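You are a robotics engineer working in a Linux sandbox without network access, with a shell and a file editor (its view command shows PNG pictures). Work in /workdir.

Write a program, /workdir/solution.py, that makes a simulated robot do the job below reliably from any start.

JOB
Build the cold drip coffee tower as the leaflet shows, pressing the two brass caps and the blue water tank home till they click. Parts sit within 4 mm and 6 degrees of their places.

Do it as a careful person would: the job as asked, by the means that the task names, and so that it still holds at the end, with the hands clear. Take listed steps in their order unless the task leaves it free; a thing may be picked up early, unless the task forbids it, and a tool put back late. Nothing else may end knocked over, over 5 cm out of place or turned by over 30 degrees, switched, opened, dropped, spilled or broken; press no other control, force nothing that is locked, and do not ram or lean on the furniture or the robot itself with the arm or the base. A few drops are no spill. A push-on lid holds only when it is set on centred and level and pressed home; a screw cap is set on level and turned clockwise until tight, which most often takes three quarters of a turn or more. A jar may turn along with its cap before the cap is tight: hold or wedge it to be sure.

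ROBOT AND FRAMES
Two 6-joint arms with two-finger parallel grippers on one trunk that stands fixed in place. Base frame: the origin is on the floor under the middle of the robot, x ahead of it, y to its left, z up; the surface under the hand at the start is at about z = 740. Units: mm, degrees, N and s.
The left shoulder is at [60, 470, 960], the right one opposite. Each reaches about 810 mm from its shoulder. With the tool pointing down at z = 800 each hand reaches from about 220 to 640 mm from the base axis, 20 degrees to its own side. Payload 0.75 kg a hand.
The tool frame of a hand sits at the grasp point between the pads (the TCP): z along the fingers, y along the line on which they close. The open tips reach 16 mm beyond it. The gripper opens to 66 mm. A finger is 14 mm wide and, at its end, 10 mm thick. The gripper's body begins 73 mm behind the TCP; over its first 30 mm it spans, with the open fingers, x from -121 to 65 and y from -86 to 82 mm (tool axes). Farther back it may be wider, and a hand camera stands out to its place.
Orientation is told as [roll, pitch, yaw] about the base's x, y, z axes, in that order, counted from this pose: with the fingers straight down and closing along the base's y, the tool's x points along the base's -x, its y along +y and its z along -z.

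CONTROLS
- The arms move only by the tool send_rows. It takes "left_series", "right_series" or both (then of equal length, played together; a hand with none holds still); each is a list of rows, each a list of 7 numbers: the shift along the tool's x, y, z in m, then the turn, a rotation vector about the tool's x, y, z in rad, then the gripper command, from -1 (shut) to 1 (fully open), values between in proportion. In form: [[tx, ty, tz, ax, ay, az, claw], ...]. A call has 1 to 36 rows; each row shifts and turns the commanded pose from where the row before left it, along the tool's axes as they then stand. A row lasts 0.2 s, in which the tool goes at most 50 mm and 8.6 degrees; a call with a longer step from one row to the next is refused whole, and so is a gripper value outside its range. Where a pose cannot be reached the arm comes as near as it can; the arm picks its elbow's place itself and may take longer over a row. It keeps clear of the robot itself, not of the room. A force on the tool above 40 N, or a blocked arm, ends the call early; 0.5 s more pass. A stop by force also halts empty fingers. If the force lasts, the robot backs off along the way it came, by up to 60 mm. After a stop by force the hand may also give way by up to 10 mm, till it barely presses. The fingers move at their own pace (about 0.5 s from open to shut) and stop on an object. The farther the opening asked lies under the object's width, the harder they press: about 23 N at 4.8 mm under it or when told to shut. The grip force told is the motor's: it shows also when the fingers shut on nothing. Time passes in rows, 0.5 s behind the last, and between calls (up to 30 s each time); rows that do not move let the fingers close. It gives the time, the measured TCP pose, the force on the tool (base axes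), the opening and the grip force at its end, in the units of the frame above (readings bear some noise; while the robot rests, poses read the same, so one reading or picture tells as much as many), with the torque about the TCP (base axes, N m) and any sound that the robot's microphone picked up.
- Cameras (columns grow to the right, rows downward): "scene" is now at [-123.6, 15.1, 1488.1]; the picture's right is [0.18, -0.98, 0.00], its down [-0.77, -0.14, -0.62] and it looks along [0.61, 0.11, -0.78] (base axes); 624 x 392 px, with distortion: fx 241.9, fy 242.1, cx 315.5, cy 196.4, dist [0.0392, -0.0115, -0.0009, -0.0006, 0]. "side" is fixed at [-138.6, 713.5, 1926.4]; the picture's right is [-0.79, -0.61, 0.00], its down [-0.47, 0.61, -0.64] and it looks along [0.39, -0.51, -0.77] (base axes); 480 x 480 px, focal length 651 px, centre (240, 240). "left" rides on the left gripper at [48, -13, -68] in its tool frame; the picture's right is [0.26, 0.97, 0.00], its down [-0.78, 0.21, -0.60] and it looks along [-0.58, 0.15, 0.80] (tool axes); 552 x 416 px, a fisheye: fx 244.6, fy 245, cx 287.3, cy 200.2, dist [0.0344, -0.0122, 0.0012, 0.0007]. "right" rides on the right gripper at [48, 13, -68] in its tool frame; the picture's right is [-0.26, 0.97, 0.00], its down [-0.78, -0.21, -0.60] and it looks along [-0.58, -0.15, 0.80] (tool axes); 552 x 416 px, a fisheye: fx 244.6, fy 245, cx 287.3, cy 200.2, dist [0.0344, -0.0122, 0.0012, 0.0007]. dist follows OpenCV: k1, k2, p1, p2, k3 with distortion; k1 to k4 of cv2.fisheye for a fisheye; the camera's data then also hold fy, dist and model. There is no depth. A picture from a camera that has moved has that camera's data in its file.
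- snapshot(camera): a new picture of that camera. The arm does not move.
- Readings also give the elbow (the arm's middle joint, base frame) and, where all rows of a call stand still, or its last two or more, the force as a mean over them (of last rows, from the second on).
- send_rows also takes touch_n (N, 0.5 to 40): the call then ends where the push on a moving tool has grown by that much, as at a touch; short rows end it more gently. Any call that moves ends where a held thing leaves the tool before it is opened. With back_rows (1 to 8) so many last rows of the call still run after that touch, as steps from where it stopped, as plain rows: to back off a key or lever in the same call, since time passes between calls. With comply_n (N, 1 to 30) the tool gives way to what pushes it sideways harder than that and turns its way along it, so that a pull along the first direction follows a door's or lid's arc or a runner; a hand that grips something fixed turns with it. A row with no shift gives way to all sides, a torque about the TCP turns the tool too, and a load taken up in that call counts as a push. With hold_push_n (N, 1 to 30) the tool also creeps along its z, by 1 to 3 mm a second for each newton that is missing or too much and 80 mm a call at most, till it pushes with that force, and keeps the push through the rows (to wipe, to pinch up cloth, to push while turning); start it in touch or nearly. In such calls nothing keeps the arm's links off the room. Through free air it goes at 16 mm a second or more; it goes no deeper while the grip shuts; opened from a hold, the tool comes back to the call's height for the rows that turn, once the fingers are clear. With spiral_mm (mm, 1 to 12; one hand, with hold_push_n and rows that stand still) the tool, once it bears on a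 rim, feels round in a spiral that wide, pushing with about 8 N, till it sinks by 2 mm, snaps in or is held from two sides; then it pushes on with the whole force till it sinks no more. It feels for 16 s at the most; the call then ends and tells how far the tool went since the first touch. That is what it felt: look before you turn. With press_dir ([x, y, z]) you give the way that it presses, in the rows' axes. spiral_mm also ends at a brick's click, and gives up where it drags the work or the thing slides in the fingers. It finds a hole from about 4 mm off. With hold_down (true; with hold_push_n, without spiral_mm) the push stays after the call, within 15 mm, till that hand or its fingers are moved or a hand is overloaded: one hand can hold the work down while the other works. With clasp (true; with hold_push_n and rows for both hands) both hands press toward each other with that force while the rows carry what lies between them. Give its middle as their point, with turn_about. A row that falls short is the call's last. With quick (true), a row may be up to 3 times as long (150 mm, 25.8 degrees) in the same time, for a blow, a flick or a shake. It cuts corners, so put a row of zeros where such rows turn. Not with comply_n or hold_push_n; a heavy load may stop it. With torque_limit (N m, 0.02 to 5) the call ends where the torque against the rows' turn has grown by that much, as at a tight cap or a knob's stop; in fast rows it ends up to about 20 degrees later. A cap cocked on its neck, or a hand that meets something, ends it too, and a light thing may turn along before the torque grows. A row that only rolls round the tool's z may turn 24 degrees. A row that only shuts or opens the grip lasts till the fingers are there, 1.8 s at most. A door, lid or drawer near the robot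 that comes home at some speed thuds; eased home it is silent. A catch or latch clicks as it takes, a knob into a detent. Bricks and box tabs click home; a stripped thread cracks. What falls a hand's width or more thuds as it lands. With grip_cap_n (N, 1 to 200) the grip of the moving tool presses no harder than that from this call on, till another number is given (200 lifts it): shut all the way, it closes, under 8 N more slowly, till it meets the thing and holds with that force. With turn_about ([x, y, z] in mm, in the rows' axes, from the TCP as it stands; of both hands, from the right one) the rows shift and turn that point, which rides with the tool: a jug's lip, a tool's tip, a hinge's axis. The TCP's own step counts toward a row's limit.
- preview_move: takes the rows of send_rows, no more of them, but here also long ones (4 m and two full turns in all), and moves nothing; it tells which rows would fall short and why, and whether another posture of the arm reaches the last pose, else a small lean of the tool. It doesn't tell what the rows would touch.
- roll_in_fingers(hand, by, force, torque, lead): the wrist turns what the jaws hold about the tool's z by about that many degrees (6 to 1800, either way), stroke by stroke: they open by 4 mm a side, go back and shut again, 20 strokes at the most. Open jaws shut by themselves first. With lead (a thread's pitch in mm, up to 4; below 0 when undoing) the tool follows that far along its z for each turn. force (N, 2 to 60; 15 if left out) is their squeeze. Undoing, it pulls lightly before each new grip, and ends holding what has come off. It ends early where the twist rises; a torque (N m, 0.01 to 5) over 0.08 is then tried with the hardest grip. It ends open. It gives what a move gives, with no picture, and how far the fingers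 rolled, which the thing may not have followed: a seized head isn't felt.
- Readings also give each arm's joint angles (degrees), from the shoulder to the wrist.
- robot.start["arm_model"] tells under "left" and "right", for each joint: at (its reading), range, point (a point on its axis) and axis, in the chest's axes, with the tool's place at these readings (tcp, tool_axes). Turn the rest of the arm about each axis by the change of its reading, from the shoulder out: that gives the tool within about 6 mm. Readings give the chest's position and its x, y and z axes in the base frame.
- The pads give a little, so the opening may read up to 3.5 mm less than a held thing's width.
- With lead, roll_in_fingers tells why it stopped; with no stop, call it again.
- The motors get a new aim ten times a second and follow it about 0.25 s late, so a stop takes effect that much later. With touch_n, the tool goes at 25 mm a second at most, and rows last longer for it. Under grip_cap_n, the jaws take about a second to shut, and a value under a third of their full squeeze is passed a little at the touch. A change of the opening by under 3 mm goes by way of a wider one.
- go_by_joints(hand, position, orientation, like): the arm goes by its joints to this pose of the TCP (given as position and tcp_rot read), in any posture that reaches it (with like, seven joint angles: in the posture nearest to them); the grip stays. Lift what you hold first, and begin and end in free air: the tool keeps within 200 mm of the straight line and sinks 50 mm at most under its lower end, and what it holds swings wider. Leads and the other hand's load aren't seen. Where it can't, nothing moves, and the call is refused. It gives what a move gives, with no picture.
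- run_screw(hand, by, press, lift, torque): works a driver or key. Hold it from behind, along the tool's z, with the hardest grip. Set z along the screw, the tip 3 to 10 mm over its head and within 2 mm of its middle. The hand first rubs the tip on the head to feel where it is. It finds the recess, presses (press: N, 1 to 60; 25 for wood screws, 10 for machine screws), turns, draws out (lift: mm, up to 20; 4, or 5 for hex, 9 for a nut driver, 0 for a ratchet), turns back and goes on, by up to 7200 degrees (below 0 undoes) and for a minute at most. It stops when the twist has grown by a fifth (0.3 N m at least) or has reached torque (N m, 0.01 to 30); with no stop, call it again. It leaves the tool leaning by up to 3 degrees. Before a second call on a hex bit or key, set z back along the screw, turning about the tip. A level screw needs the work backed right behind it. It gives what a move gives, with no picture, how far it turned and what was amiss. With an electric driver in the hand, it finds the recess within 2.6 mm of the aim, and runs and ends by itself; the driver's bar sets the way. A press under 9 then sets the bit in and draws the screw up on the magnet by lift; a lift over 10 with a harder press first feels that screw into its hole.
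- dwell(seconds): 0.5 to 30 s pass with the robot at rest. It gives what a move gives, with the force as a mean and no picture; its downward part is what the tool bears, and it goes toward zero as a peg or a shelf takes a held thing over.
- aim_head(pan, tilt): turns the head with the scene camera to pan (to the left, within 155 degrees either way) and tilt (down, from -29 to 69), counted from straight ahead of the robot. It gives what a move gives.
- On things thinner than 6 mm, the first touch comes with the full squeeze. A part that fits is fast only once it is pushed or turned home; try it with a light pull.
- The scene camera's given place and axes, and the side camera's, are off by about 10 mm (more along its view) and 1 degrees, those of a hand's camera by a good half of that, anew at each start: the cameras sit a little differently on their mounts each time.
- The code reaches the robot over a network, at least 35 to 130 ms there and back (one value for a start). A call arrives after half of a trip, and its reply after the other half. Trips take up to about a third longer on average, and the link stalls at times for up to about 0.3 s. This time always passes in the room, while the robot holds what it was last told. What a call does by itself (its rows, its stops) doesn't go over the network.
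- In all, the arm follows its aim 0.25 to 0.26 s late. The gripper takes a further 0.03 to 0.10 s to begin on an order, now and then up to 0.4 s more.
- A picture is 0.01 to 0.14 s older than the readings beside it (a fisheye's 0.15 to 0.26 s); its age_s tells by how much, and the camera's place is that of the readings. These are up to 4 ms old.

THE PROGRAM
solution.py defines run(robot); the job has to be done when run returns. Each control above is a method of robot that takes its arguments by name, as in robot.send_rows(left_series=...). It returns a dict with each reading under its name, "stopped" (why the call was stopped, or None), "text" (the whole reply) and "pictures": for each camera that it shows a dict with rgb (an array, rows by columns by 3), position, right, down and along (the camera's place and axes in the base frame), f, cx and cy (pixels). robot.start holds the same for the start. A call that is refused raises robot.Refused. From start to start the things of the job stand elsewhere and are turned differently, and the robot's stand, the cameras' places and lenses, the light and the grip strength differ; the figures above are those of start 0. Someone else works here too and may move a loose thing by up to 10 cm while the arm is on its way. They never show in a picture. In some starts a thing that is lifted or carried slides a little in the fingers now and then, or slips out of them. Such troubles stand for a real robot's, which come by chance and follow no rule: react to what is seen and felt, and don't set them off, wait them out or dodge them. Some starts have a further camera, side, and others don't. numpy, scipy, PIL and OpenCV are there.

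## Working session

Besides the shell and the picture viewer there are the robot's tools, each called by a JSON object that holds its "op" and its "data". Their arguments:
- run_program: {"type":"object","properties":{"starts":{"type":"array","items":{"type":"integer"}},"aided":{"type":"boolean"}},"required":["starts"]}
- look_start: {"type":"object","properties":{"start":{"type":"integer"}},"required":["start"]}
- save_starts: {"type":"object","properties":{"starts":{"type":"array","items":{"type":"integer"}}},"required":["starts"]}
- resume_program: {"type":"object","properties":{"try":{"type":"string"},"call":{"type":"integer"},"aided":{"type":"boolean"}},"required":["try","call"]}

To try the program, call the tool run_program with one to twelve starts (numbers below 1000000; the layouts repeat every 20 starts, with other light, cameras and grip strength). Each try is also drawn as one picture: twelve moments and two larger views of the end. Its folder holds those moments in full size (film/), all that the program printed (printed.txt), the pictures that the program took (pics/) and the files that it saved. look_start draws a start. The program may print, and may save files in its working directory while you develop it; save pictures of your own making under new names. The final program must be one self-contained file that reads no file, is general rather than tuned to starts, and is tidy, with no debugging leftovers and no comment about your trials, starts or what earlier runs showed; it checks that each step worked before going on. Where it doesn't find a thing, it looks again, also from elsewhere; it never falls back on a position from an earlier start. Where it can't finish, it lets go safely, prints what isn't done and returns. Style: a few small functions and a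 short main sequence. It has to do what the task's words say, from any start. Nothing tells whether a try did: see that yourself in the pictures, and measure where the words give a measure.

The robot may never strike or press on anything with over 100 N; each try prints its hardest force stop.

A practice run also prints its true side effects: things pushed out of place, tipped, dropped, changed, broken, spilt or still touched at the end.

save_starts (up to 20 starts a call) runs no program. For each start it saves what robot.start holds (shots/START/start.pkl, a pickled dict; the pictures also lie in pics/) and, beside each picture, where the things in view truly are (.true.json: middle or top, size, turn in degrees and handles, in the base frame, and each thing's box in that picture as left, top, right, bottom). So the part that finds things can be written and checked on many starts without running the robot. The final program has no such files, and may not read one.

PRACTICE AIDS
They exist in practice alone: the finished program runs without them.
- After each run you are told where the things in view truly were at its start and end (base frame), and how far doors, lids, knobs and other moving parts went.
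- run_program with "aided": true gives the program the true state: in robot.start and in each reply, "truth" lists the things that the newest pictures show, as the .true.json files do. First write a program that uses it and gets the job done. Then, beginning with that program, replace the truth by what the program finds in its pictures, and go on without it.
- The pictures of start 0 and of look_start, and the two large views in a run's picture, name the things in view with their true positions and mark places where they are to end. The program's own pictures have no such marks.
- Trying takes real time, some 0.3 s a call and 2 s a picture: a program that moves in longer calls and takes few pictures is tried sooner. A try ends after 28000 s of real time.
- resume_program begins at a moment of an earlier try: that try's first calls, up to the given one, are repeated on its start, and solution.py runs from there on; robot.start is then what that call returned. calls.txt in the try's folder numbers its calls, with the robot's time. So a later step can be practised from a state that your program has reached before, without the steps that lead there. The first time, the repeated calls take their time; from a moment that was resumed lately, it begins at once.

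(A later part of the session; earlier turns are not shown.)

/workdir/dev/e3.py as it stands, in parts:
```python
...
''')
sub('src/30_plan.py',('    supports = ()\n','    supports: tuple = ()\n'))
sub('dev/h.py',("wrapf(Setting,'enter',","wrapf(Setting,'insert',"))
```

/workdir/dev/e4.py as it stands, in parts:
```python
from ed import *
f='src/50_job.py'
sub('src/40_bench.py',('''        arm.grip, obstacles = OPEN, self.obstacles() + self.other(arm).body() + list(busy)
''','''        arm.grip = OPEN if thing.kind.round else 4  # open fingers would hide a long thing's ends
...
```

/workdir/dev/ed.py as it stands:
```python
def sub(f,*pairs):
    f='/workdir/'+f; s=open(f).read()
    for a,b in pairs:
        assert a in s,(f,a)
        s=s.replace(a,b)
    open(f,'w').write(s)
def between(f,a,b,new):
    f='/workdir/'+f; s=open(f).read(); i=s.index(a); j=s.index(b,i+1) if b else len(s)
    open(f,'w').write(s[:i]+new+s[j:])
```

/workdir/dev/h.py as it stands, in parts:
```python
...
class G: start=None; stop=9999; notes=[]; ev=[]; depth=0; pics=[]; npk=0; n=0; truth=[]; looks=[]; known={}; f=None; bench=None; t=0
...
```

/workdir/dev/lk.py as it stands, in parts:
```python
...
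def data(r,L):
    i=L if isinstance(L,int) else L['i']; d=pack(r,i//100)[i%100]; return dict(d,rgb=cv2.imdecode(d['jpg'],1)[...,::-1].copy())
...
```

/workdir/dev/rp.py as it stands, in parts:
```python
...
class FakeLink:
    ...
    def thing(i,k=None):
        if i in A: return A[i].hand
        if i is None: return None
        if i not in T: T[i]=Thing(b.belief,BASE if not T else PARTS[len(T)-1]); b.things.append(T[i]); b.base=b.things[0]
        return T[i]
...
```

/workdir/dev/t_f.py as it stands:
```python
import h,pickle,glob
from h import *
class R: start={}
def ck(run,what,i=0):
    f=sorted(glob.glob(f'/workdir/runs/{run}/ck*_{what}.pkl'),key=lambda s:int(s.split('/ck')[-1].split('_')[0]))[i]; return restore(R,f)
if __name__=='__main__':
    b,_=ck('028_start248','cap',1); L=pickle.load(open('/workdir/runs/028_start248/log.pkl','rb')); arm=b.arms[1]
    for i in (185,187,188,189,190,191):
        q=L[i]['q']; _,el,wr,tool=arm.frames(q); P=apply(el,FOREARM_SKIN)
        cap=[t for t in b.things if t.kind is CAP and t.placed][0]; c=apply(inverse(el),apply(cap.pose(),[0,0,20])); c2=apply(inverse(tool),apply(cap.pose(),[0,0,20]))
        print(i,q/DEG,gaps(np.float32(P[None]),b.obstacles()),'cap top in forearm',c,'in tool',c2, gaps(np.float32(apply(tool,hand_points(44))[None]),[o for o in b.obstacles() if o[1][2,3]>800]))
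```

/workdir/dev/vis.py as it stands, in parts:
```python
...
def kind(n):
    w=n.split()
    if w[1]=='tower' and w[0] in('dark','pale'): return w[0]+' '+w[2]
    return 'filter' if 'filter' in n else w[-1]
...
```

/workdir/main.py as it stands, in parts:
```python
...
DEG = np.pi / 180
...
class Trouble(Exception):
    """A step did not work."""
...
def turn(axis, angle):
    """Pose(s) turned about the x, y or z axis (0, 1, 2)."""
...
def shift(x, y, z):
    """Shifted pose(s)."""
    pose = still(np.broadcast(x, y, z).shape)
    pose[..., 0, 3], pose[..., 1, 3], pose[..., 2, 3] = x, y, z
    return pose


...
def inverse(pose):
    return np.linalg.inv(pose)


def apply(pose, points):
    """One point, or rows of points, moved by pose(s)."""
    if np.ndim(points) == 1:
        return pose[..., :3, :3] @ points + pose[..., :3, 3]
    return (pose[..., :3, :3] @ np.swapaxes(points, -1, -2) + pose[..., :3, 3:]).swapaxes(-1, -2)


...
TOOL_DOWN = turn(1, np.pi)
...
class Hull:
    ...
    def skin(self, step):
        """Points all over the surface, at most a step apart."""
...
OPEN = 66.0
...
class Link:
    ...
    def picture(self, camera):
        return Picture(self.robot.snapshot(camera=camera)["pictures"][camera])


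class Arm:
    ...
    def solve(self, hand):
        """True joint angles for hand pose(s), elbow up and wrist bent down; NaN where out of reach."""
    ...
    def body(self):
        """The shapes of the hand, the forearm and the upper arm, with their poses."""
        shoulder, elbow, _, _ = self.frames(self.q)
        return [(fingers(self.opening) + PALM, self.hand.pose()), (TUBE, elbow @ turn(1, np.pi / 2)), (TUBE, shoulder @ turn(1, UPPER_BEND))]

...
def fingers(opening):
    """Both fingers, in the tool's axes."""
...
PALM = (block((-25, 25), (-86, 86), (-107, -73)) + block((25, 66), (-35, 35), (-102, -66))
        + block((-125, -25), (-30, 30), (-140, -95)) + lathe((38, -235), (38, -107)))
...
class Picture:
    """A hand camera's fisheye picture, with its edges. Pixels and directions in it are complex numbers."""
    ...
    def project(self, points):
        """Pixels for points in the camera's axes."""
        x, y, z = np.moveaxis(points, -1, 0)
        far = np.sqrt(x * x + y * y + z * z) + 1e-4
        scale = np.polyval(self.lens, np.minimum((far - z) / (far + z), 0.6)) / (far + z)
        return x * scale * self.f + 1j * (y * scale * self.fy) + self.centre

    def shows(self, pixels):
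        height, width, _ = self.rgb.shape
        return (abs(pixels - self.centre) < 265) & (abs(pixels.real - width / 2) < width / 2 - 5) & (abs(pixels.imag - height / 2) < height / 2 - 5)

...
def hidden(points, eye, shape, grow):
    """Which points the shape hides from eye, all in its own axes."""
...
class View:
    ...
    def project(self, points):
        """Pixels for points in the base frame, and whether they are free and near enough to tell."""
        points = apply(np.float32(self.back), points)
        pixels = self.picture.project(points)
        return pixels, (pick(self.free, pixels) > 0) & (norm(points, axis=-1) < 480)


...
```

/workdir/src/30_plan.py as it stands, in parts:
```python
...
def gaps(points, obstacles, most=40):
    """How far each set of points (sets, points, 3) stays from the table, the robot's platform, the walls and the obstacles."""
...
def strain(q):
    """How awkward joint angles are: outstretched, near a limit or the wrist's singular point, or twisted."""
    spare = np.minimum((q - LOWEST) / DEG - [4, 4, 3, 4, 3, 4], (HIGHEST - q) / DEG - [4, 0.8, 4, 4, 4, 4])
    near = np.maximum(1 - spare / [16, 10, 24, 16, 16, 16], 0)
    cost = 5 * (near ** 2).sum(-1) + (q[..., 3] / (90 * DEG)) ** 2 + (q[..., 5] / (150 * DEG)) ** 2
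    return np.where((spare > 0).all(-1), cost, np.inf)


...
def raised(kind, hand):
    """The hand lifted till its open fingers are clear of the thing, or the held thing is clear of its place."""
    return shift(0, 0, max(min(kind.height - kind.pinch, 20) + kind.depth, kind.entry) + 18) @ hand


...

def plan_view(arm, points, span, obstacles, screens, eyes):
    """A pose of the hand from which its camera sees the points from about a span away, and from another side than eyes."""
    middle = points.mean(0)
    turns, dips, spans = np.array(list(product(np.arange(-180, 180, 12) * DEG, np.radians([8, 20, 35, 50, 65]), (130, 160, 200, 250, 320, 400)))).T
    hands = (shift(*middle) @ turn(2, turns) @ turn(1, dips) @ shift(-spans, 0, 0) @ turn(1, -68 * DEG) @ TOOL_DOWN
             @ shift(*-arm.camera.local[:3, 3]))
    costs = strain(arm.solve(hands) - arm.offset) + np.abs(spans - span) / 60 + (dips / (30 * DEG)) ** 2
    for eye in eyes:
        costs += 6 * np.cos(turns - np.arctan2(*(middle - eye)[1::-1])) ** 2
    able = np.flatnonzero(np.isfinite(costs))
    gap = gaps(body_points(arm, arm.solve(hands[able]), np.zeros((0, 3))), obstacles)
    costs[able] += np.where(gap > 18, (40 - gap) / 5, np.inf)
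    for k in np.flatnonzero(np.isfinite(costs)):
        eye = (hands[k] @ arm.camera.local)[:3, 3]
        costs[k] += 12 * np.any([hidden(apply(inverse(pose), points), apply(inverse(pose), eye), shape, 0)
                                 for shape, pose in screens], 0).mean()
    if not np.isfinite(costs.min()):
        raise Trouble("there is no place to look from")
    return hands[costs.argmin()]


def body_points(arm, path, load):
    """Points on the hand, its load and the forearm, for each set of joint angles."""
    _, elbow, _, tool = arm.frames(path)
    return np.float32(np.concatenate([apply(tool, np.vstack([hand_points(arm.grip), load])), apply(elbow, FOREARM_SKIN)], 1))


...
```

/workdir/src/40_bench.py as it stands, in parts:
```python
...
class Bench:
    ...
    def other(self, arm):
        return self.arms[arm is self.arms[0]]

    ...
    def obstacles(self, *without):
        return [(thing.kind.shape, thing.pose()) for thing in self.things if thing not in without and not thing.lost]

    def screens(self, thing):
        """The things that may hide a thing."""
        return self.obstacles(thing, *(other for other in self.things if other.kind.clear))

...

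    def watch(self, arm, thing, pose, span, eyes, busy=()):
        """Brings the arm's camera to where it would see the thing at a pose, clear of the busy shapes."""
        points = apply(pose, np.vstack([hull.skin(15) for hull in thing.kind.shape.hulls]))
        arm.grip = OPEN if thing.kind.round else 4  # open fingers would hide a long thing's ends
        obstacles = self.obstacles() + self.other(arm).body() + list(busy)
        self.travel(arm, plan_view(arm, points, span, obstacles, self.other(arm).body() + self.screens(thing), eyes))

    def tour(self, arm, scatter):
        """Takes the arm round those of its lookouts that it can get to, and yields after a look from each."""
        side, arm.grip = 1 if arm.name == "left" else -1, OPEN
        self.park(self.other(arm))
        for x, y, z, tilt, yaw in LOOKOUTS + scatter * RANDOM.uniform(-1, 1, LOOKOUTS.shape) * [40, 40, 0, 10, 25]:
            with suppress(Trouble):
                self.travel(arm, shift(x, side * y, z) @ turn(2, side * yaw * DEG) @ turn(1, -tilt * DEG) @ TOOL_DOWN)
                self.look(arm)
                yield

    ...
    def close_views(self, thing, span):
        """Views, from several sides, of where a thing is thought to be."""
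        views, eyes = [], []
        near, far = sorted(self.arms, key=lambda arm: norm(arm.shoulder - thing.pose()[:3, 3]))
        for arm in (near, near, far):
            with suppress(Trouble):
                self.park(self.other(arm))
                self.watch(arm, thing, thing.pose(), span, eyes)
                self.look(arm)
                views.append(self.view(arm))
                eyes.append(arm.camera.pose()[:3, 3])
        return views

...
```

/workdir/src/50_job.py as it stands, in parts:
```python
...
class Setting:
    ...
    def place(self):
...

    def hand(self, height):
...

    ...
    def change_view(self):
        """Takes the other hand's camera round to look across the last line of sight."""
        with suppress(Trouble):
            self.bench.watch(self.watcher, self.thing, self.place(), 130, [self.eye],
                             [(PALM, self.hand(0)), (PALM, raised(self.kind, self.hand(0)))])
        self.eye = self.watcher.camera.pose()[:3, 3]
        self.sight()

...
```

View /workdir/v/a.png

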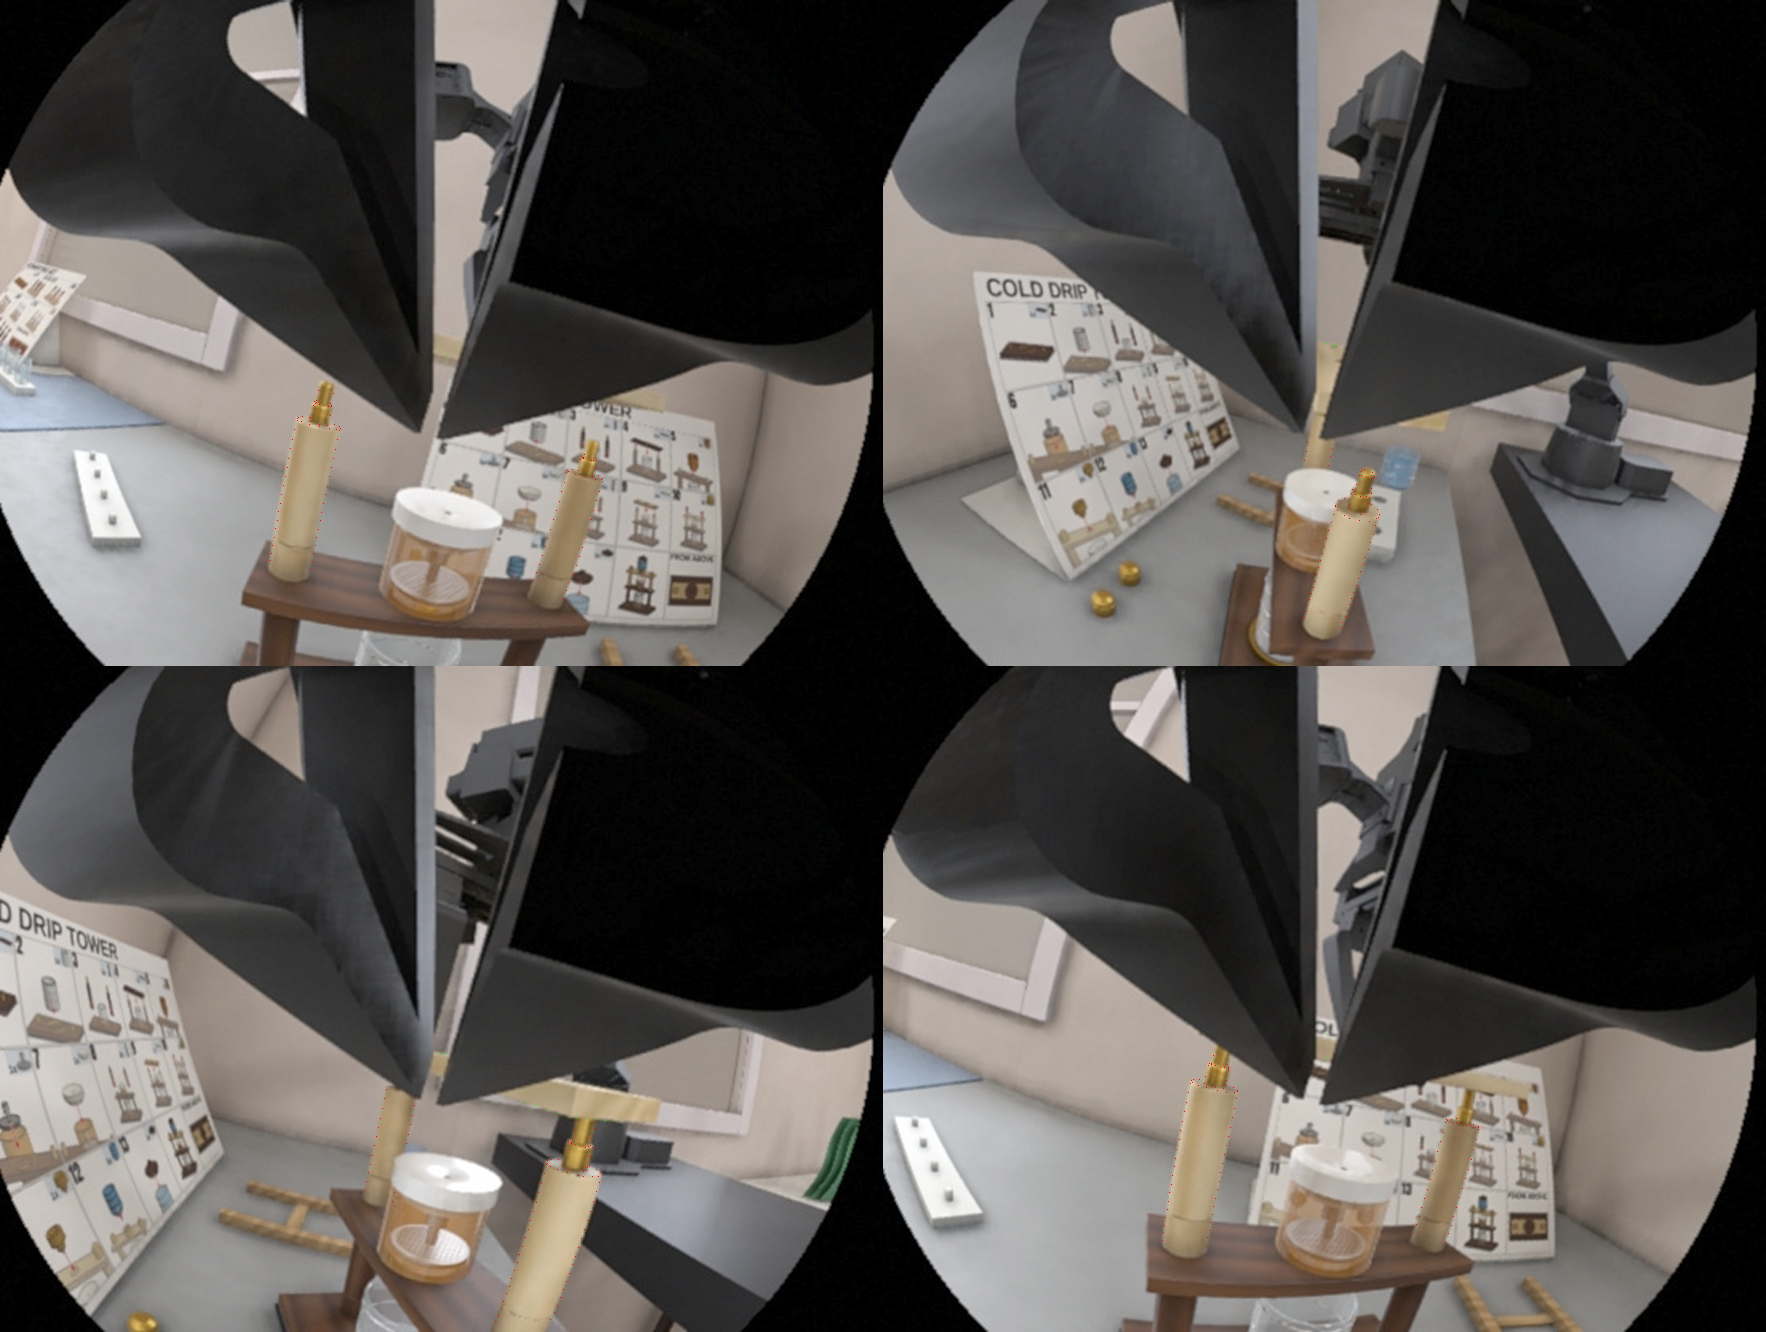

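```bash
cd /workdir/dev; export OPENBLAS_NUM_THREADS=1; cat > e5.py <<'E'
from ed import *
between('src/30_plan.py','def plan_view(','def body_points(','''def unseen(arm, hand, points, screens):
    """The share of the points that the camera would not see, with the hand at a pose."""
    camera = hand @ arm.camera.local
    covered = [hidden(apply(inverse(pose), points), apply(inverse(pose), camera[:3, 3]), shape, grow)
               for shape, pose, grow in [(fingers(OPEN), hand, 2)] + [(*screen, 0) for screen in screens]]
    return np.any([~arm.picture.shows(arm.picture.project(apply(inverse(camera), points))), *covered], 0).mean()


def plan_view(arm, points, span, obstacles, screens, eyes):
    """A pose of the hand from which its camera sees the points from about a span away, and from another side than eyes."""
    middle = points.mean(0)
    turns, dips, spans, aims = np.array(list(product(np.arange(-180, 180, 12), (0, 10, 20, 35, 50, 65), (130, 160, 200, 250, 320, 400), (68, 80, 92)))).T
    hands = (shift(*middle) @ turn(2, turns * DEG) @ turn(1, dips * DEG) @ shift(-spans, 0, 0) @ turn(1, -aims * DEG) @ TOOL_DOWN
             @ shift(*-arm.camera.local[:3, 3]))
    costs = strain(arm.solve(hands) - arm.offset) + np.abs(spans - span) / 60 + ((dips - 10) / 30) ** 2 + (aims - 68) / 50
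    for eye in eyes:
        costs += 6 * np.cos(turns * DEG - np.arctan2(*(middle - eye)[1::-1])) ** 2
    able, best = np.flatnonzero(np.isfinite(costs)), (np.inf, None)
    gap = gaps(body_points(arm, arm.solve(hands[able]), np.zeros((0, 3))), obstacles)
    costs[able] += np.where(gap > 18, (40 - gap) / 5, np.inf)
    for k in np.argsort(costs):
        if costs[k] < best[0]:
            best = min(best, (costs[k] + 15 * unseen(arm, hands[k], points, screens), hands[k]), key=lambda pair: pair[0])
    if best[1] is None:
        raise Trouble("there is no place to look from")
    return best[1]


''')
between('src/40_bench.py','    def watch(self','    def tour(self','''    def watch(self, arm, thing, poses, span, eyes, busy=()):
        """Brings the arm's camera to where it would see the thing at some poses, clear of the busy shapes."""
        points = np.vstack([apply(pose, hull.skin(20)) for pose in poses for hull in thing.kind.shape.hulls])
        arm.grip, obstacles = OPEN, self.obstacles() + self.other(arm).body() + list(busy)
        self.travel(arm, plan_view(arm, points, span, obstacles, self.other(arm).body() + self.screens(thing), eyes))

''')
sub('src/40_bench.py',('self.watch(arm, thing, thing.pose(), span, eyes)','self.watch(arm, thing, [thing.pose()], span, eyes)'))
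sub('src/50_job.py',('''            self.bench.watch(self.watcher, self.thing, self.place(), 130, [self.eye],
                             [(PALM, self.hand(0)), (PALM, raised(self.kind, self.hand(0)))])''',
'''            self.bench.watch(self.watcher, self.thing, [shift(0, 0, height) @ self.place() for height in (0, self.kind.entry + 10)],
                             130, [self.eye], [(PALM, self.hand(0)), (PALM, raised(self.kind, self.hand(0)))])'''))
E
python3 e5.py; cd ..; python3 build.py; cd dev; cat > t_v.py <<'E'
from t_f import *
import lk
for r in (242,243,247,248,249,250,253,255):
  for what in ('enterpaleshelf',)+(('entercap',) if r>248 else ()):
    b,S=ck(f'028_start{r}',what); S.aside=S.slant=np.eye(4); pic=Picture(lk.data(f'028_start{r}',0)); out=''
    for a in b.arms: a.picture=pic
    eye=S.arm.camera.pose()[:3,3]; t0=time.time()
    for k in range(3 if 'shelf' in what else 1):
        def travel(arm,pose): G.pose=pose
        b.travel=travel; W=S.watcher; poses=[shift(0,0,h)@S.place() for h in (0,S.kind.entry+10)]
        b.watch(W,S.thing,poses,130,[eye],[(PALM,S.hand(0)),(PALM,raised(S.kind,S.hand(0)))]); eye=(G.pose@W.camera.local)[:3,3]; e=apply(inverse(S.place()),eye)
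        pts=np.vstack([apply(p,h.skin(20)) for p in poses for h in S.kind.shape.hulls])
        out+=f' | az {np.arctan2(e[1],e[0])/DEG:.0f} r {norm(e[:2]):.0f} z {e[2]:.0f} hid {unseen(W,G.pose,pts,[]):.2f} str {strain(W.solve(G.pose)):.1f}'
    print(r,what[5:],out,f'{time.time()-t0:.1f}s')
E
python3 t_v.py
```

```text
242 paleshelf  | az -86 r 252 z 58 hid 0.00 str 1.1 | az 179 r 245 z 58 hid 0.00 str 0.8 | az -86 r 252 z 58 hid 0.00 str 1.1 0.2s
243 paleshelf  | az 71 r 195 z 15 hid 0.00 str 1.4 | az -14 r 237 z 101 hid 0.00 str 0.5 | az 71 r 195 z 15 hid 0.00 str 1.4 0.3s
247 paleshelf  | az -91 r 240 z 101 hid 0.00 str 0.8 | az -20 r 249 z 58 hid 0.02 str 0.8 | az -114 r 239 z 101 hid 0.00 str 0.8 0.3s
248 paleshelf  | az 87 r 241 z 58 hid 0.02 str 0.8 | az 2 r 302 z 124 hid 0.00 str 0.5 | az 87 r 241 z 58 hid 0.02 str 0.8 0.3s
249 paleshelf  | az -97 r 205 z 15 hid 0.00 str 1.6 | az -15 r 237 z 101 hid 0.00 str 0.6 | az -109 r 205 z 15 hid 0.00 str 1.3 0.3s
249 cap  | az 3 r 237 z 105 hid 0.00 str 0.1 0.2s
250 paleshelf  | az -105 r 240 z 101 hid 0.00 str 0.8 | az -35 r 250 z 58 hid 0.00 str 1.1 | az -117 r 239 z 101 hid 0.00 str 0.9 0.3s
250 cap  | az -7 r 237 z 105 hid 0.00 str 0.0 0.1s
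253 paleshelf  | az -96 r 251 z 58 hid 0.00 str 1.1 | az -2 r 236 z 101 hid 0.00 str 0.6 | az -84 r 240 z 101 hid 0.00 str 0.9 0.3s
253 cap  | az 80 r 238 z 105 hid 0.00 str 0.0 0.2s
255 paleshelf  | az -103 r 251 z 58 hid 0.00 str 0.8 | az 174 r 244 z 58 hid 0.00 str 0.8 | az -103 r 251 z 58 hid 0.00 str 0.8 0.2s
255 cap  | az 36 r 249 z 62 hid 0.00 str 0.9 0.1s
```

```bash
cd /workdir; cat solution.py; wc -l src/*.py main.py
```

```text
import sys; sys.path[:0]=['/workdir/dev','/workdir']
import h,x_shelf
from h import G
def job(robot):
    b,S=h.restore(robot,'/workdir/runs/028_start243/ck423_enterpaleshelf.pkl')
    for a in b.arms: a.anchored=True
    S.aside=S.slant=h.np.eye(4); S.eye=S.arm.camera.pose()[:3,3]; S.unsettle(); S.change_view(); S.change_view()
    for k in range(10): x_shelf.trial(S,[0,0,1,1,2,2,0,1,2,0][k])
def run(robot): h.run(robot,job)
    93 src/00_head.py
    60 src/05_belief.py
   105 src/08_shapes.py
   220 src/10_arm.py
   105 src/15_kinds.py
   172 src/20_picture.py
   177 src/25_find.py
   205 src/30_plan.py
   203 src/40_bench.py
   339 src/50_job.py
  1697 main.py
  3376 total
```

```bash
cd /workdir; cat src/50_job.py
```

```text
# ---------------------------------------------------------------- building the tower

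# The leaflet's order: the part, its foot's height above the table, what it rests on, and how far along the base.
STEPS = [(BEAKER, 20, BASE, 0), (DARK_POST, 20, BASE, 72), (DARK_POST, 20, BASE, -72), (DARK_SHELF, 112, DARK_POST, 0),
         (FUNNEL, 103, DARK_SHELF, 0), (FILTER, 126, FUNNEL, 0), (DISH, 156, FUNNEL, 0),
         (PALE_POST, 121, DARK_POST, 72), (PALE_POST, 121, DARK_POST, -72), (PALE_SHELF, 201, PALE_POST, 0),
         (CAP, 210, PALE_POST, 72), (CAP, 210, PALE_POST, -72), (NOZZLE, 191, PALE_SHELF, 0), (TANK, 215, NOZZLE, 0),
         (LID, 280, TANK, 0)]


class Site:
    """A part's place in the tower, on one support or across two, as they are now believed to stand."""

    def __init__(self, bench, kind, height, under, along):
        self.height, self.along, self.drop = height, along, 21 if kind is FILTER else 0
        self.supports = [thing for thing in bench.things if thing.kind is under and thing.placed
                         and along * (inverse(bench.base.pose()) @ thing.pose())[0, 3] > -100]

    def pose(self):
        points = [apply(thing.pose(), [0 if thing.kind.round else self.along, 0, TABLE + self.height - thing.pose()[2, 3]])
                  for thing in self.supports]
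        return shift(*np.mean(points, 0)) @ turn(2, np.arctan2(*(points[-1] - points[0])[1::-1]))


def around(bench, thing):
    """What the hand must keep clear of while it handles a thing; it may reach into the funnel with the filter."""
    return bench.obstacles(thing, *[other for other in bench.things if thing.kind is FILTER and other.kind is FUNNEL and other.placed])


def has_hold(arm, kind):
    return arm.grip == 0 and abs(arm.opening + 1 - kind.width) < 3.5


def come_over(bench, thing, carry):
    """Lines the open hand up above a thing, and returns the pose for gripping it."""
    arm, planned = carry.arm, thing.pose() @ carry.grip
    for _ in range(5):
        thing.waver(1)
        thing.lost = not bench.look(arm, thing).good
        grasp = thing.pose() @ carry.grip
        if thing.lost or norm((grasp - planned)[:3, 3]) > 12:
            raise Trouble("it is not where it was")
        miss = untwist(inverse(arm.hand.pose()) @ raised(thing.kind, grasp))
        if abs(miss[1]) < 1 and norm(miss[:3]) < 2.5 and norm(miss[3:]) < 1.2 * DEG:
            break
        arm.poise(raised(thing.kind, grasp), grasp)
    return grasp


def grip(bench, thing, carry):
    arm, kind = carry.arm, thing.kind
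    bench.park(bench.other(arm))
    arm.grip, grasp = room_for(kind), thing.pose() @ carry.grip
    bench.travel(arm, raised(kind, grasp), grasp)
    for leeway in (4, 4.5, 5):
        path = arm.line(come_over(bench, thing, carry), 6)
        arm.follow(path)
        arm.learn(path[-1])
        bench.look(arm, thing)
        grasp = thing.pose() @ carry.grip
        if norm((grasp - arm.hand.pose())[:3, 3]) < leeway:
            break
        arm.lift(kind)
        arm.poise(raised(kind, grasp), grasp)
    else:
        raise Trouble("the hand did not come down on it")
    arm.set_grip(0)
    if not has_hold(arm, kind):
        raise Trouble("the fingers did not get hold of it")
    thing.grasp(arm)


def take(bench, thing, carry):
    grip(bench, thing, carry)
    carry.arm.lift(thing.kind)
    bench.look(carry.arm, thing)


class Setting:
    """Sets a held thing into a site or on a spot, lets go of it and checks that it sits there."""

    def __init__(self, bench, thing, goal):
        self.bench, self.thing, self.kind, self.goal = bench, thing, thing.kind, goal
        self.arm = next(arm for arm in bench.arms if thing.parent is arm.hand)
        self.watcher, self.snaps = bench.other(self.arm), self.kind in (CAP, TANK) and goal.supports
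        self.spin = self.aside = self.slant = np.eye(4)
        costs = visit_costs(self.arm, self.kind, self.place() @ spins(self.kind) @ inverse(thing.local), around(bench, thing))
        if not np.isfinite(costs.min()):
            raise Trouble("the hand has no room there")
        self.spin = spins(self.kind)[costs.argmin()]

    def place(self):
        return shift(0, 0, self.goal.drop) @ self.goal.pose() @ self.spin @ self.aside

    def hand(self, height):
        return shift(0, 0, height) @ self.place() @ self.slant @ inverse(self.thing.local)

    def off(self):
        """The thing's pose, told from its place."""
        return inverse(self.place()) @ self.thing.pose() @ inverse(self.slant)

    def glance(self, slack=0.4):
        if not has_hold(self.arm, self.kind):
            raise Trouble("it has slipped out")
        self.thing.waver(slack)
        self.bench.look(self.arm, self.thing)

    def sight(self):
        self.glance()
        self.bench.look(self.watcher, self.thing)

    def change_view(self):
        """Takes the other hand's camera round to look across the last line of sight."""
        with suppress(Trouble):
            self.bench.watch(self.watcher, self.thing, [shift(0, 0, height) @ self.place() for height in (0, self.kind.entry + 10)],
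                             130, [self.eye], [(PALM, self.hand(0)), (PALM, raised(self.kind, self.hand(0)))])
        self.eye = self.watcher.camera.pose()[:3, 3]
        self.sight()

    def unsettle(self):
        """Allows for a touch that has moved the supports and the hand."""
        self.arm.hand.loosen(spread(0.7, 0.1))
        for support in self.goal.supports:
            if support is not self.bench.base:
                support.shake(0.4, 0.1)

    def ends(self):
        """How far the thing's two ends are from their places."""
        ends = np.outer([1, -1], [0 if self.kind.round else 72, 0, 0])
        return apply(self.off(), ends) - ends

    def misfit(self):
        """By how much the thing would miss the mouth of its place, if it went straight down."""
        return norm(self.ends()[:, :2], axis=1).max() + max(lean_of(self.off()) / DEG - 1, 0)

    def clicked(self):
        return self.bench.link.sounds[-1:] == ["snap"]

    def line_up(self):
        hover = self.kind.entry + 5
        for _ in range(4):
            for _ in range(3):
                self.arm.poise(self.hand(hover), self.hand(0))
                if self.misfit() < 0.7:
                    break
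            self.sight()
            if self.misfit() < 0.9:
                return

    def lower(self, height):
        self.arm.follow(self.arm.line(shift(0, 0, height - self.off()[2, 3]) @ self.arm.hand.pose(), 2.5))

    def enter(self):
        """Tries the thing gently in the mouth of its place."""
        self.lower(max(self.kind.entry - 8, 5 if self.snaps else -2))
        self.glance()
        return self.ends()[:, 2].max() < self.kind.entry - 3

    def seat(self):
        self.lower(-3)
        if self.snaps:
            self.press()
        self.glance(0.8)
        return self.ends()[:, 2].max() < (4 if self.goal.supports else 8) or self.clicked()

    def insert(self):
        """Lines the thing up and lowers it. Where it catches on a rim, lifts it out and tries a little to one side."""
        for attempt in range(12):
            aside = 0.3 * np.sqrt(max(attempt - 1, 0)) * np.exp(2.4j * attempt)
            self.aside = shift(aside.real, aside.imag, 0)
            self.line_up()
            if self.enter() and self.seat():
                return
            self.lower(self.kind.entry + 15)
            self.unsettle()
            self.change_view()
        raise Trouble("it does not go in")

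    def press(self):
        """Presses a little harder each time, till the click or till it must be home."""
        for _ in range(9):
            if self.clicked() or self.arm.force[2] > 22 or norm(self.arm.force) > 30:
                return
            self.arm.send(self.arm.lean_on(-2.5 * UP))

    def let_go(self):
        bench, arm, thing = self.bench, self.arm, self.thing
        arm.relax()
        arm.set_grip(self.kind.width + 5 if self.kind is FILTER else room_for(self.kind))
        thing.rest(bench.base if self.goal.supports else None, shift(0, 0, -self.goal.drop - self.off()[2, 3]) @ thing.pose(), 1.5, 0.9)
        arm.lift(self.kind)

    def check(self):
        bench, thing = self.bench, self.thing
        fits = [bench.look(arm, thing) for arm in (self.arm, self.watcher)]
        thing.lost = not (self.clicked() or any(fit.good for fit in fits))
        if thing.lost:
            raise Trouble("it did not stay there")
        if self.goal.supports:
            if not self.clicked() and (self.misfit() > 7 or abs(self.off()[2, 3] + self.goal.drop) > 3 + 0.3 * self.kind.entry):
                raise Trouble("it does not sit right")
            thing.rest(bench.base, self.goal.pose() @ self.spin, 0.7, 0.2)
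            thing.placed = True

    def run(self):
        self.unsettle()
        self.bench.travel(self.arm, self.hand(self.kind.entry + 25), self.hand(0))
        self.thing.waver(1)
        self.eye = self.arm.camera.pose()[:3, 3]
        for _ in range(1 if self.kind.round or not self.goal.supports else 2):
            self.change_view()
        self.bench.link.sounds.clear()
        self.insert()
        self.let_go()
        self.check()


def put_aside(bench, thing):
    spots = free_spots(bench.arms, thing.kind, bench.table, bench.obstacles(thing))
    for drop, spot in product((0, 5, 15), spots + [Spot(thing.origin)] * int(lean_of(thing.origin) < 5 * DEG)):
        try:
            setting = Setting(bench, thing, Spot(spot.place, drop))
        except Trouble:
            continue
        return setting.run()
    raise Trouble("there is nowhere to put it down")


def recover(bench, thing, arm):
    """After a mishap: gets the hand clear and empty."""
    for _ in range(4):
        try:
            if not (thing.parent is arm.hand and has_hold(arm, thing.kind)):
                arm.set_grip(max(room_for(thing.kind), arm.grip))
                if thing.parent is arm.hand:
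                    thing.put(None, shift(*thing.pose()[:2, 3], TABLE))
                    thing.lost = True
            with suppress(Trouble):
                arm.lift(thing.kind)
            if thing.parent is arm.hand:
                bench.look(arm, thing)
                bench.park(bench.other(arm))
                put_aside(bench, thing)
            return
        except Trouble as mishap:
            print(f"{thing.kind.name}: {mishap}")
    raise Trouble(f"the {thing.kind.name} could not be put down")


def bring(bench, things, plan):
    """Carries one of some like things as plan(thing) says, starting over after each mishap. Returns the thing."""
    for _ in range(7):
        for thing in things:
            if thing.lost:
                bench.search(thing)
        thing, carry = min(((thing, plan(thing)) for thing in things), key=lambda pair: pair[1].cost)
        if not carry.arm:
            break
        try:
            take(bench, thing, carry)
            Setting(bench, thing, carry.goal).run()
            return thing
        except Trouble as mishap:
            print(f"{thing.kind.name}: {mishap}")
            recover(bench, thing, carry.arm)
    raise Trouble(f"the {things[0].kind.name} could not be brought to its place")


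def fit_part(bench, kind, site):
    def plan(thing):
        direct = plan_carry(bench.arms, kind, thing.pose(), site, around(bench, thing))
        if direct.cost < 14:
            return direct
        relay = plan_relay(bench.arms, kind, thing.pose(), site, bench.table, around(bench, thing))
        relay.cost += 10
        return min(direct, relay, key=lambda carry: carry.cost)

    things = [thing for thing in bench.things if thing.kind is kind and not thing.placed]
    for _ in range(4):
        things = [bring(bench, things, plan)]
        if things[0].placed:
            return
    raise Trouble(f"the {kind.name} could not be brought to its place")


def press_again(bench):
    """After a pop: grips each part that clicks where it sits, and presses it home."""
    for thing in bench.things:
        if thing.placed and thing.kind in (CAP, TANK):
            site = Spot(thing.pose(), supports=[bench.base])
            carry = plan_carry(bench.arms, thing.kind, thing.pose(), site, around(bench, thing))
            if not carry.arm:
                raise Trouble(f"the {thing.kind.name} may have come loose, and is out of reach")
            grip(bench, thing, carry)
            setting = Setting(bench, thing, site)
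            setting.press()
            setting.let_go()


def make_room(bench):
    """Moves aside each part that the tower will have put out of the hands' reach by the time it is needed."""
    def cost(thing, obstacles):
        holds, costs = grips(thing.kind, apply(thing.pose(), [0, 0, thing.kind.pinch])[2] - TABLE)
        return min((costs + carry_costs(arm, thing.kind, thing.pose(), holds, obstacles)[0]).min() for arm in bench.arms)

    for thing in bench.things:
        before = [k for k, step in enumerate(STEPS) if step[0] is thing.kind and k > 3]
        if not before:
            continue
        now = bench.obstacles(thing)
        later = now + [(kind.shape, bench.base.pose() @ shift(along, 0, height)) for kind, height, _, along in STEPS[:before[-1]]]
        if cost(thing, later) > max(cost(thing, now) + 4, 12):
            bring(bench, [thing], lambda thing: min(
                (plan_carry(bench.arms, thing.kind, thing.pose(), spot, bench.obstacles(thing))
                 for spot in free_spots(bench.arms, thing.kind, bench.table, later)), key=lambda carry: carry.cost, default=Carry(np.inf)))


def leave(bench):
    """Puts down whatever is still held, and takes both hands clear."""
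    for arm in bench.arms:
        for thing in bench.held(arm):
            with suppress(Trouble):
                recover(bench, thing, arm)
    for arm in bench.arms * 2:
        with suppress(Trouble):
            bench.park(arm)


def run(robot):
    bench, steps = Bench(robot), list(STEPS)
    try:
        bench.survey()
        make_room(bench)
        while steps:
            fit_part(bench, steps[0][0], Site(bench, *steps[0]))
            steps.pop(0)
    except Trouble as trouble:
        print(f"Not done: {', '.join(step[0].name for step in steps)} ({trouble}).")
    leave(bench)
```

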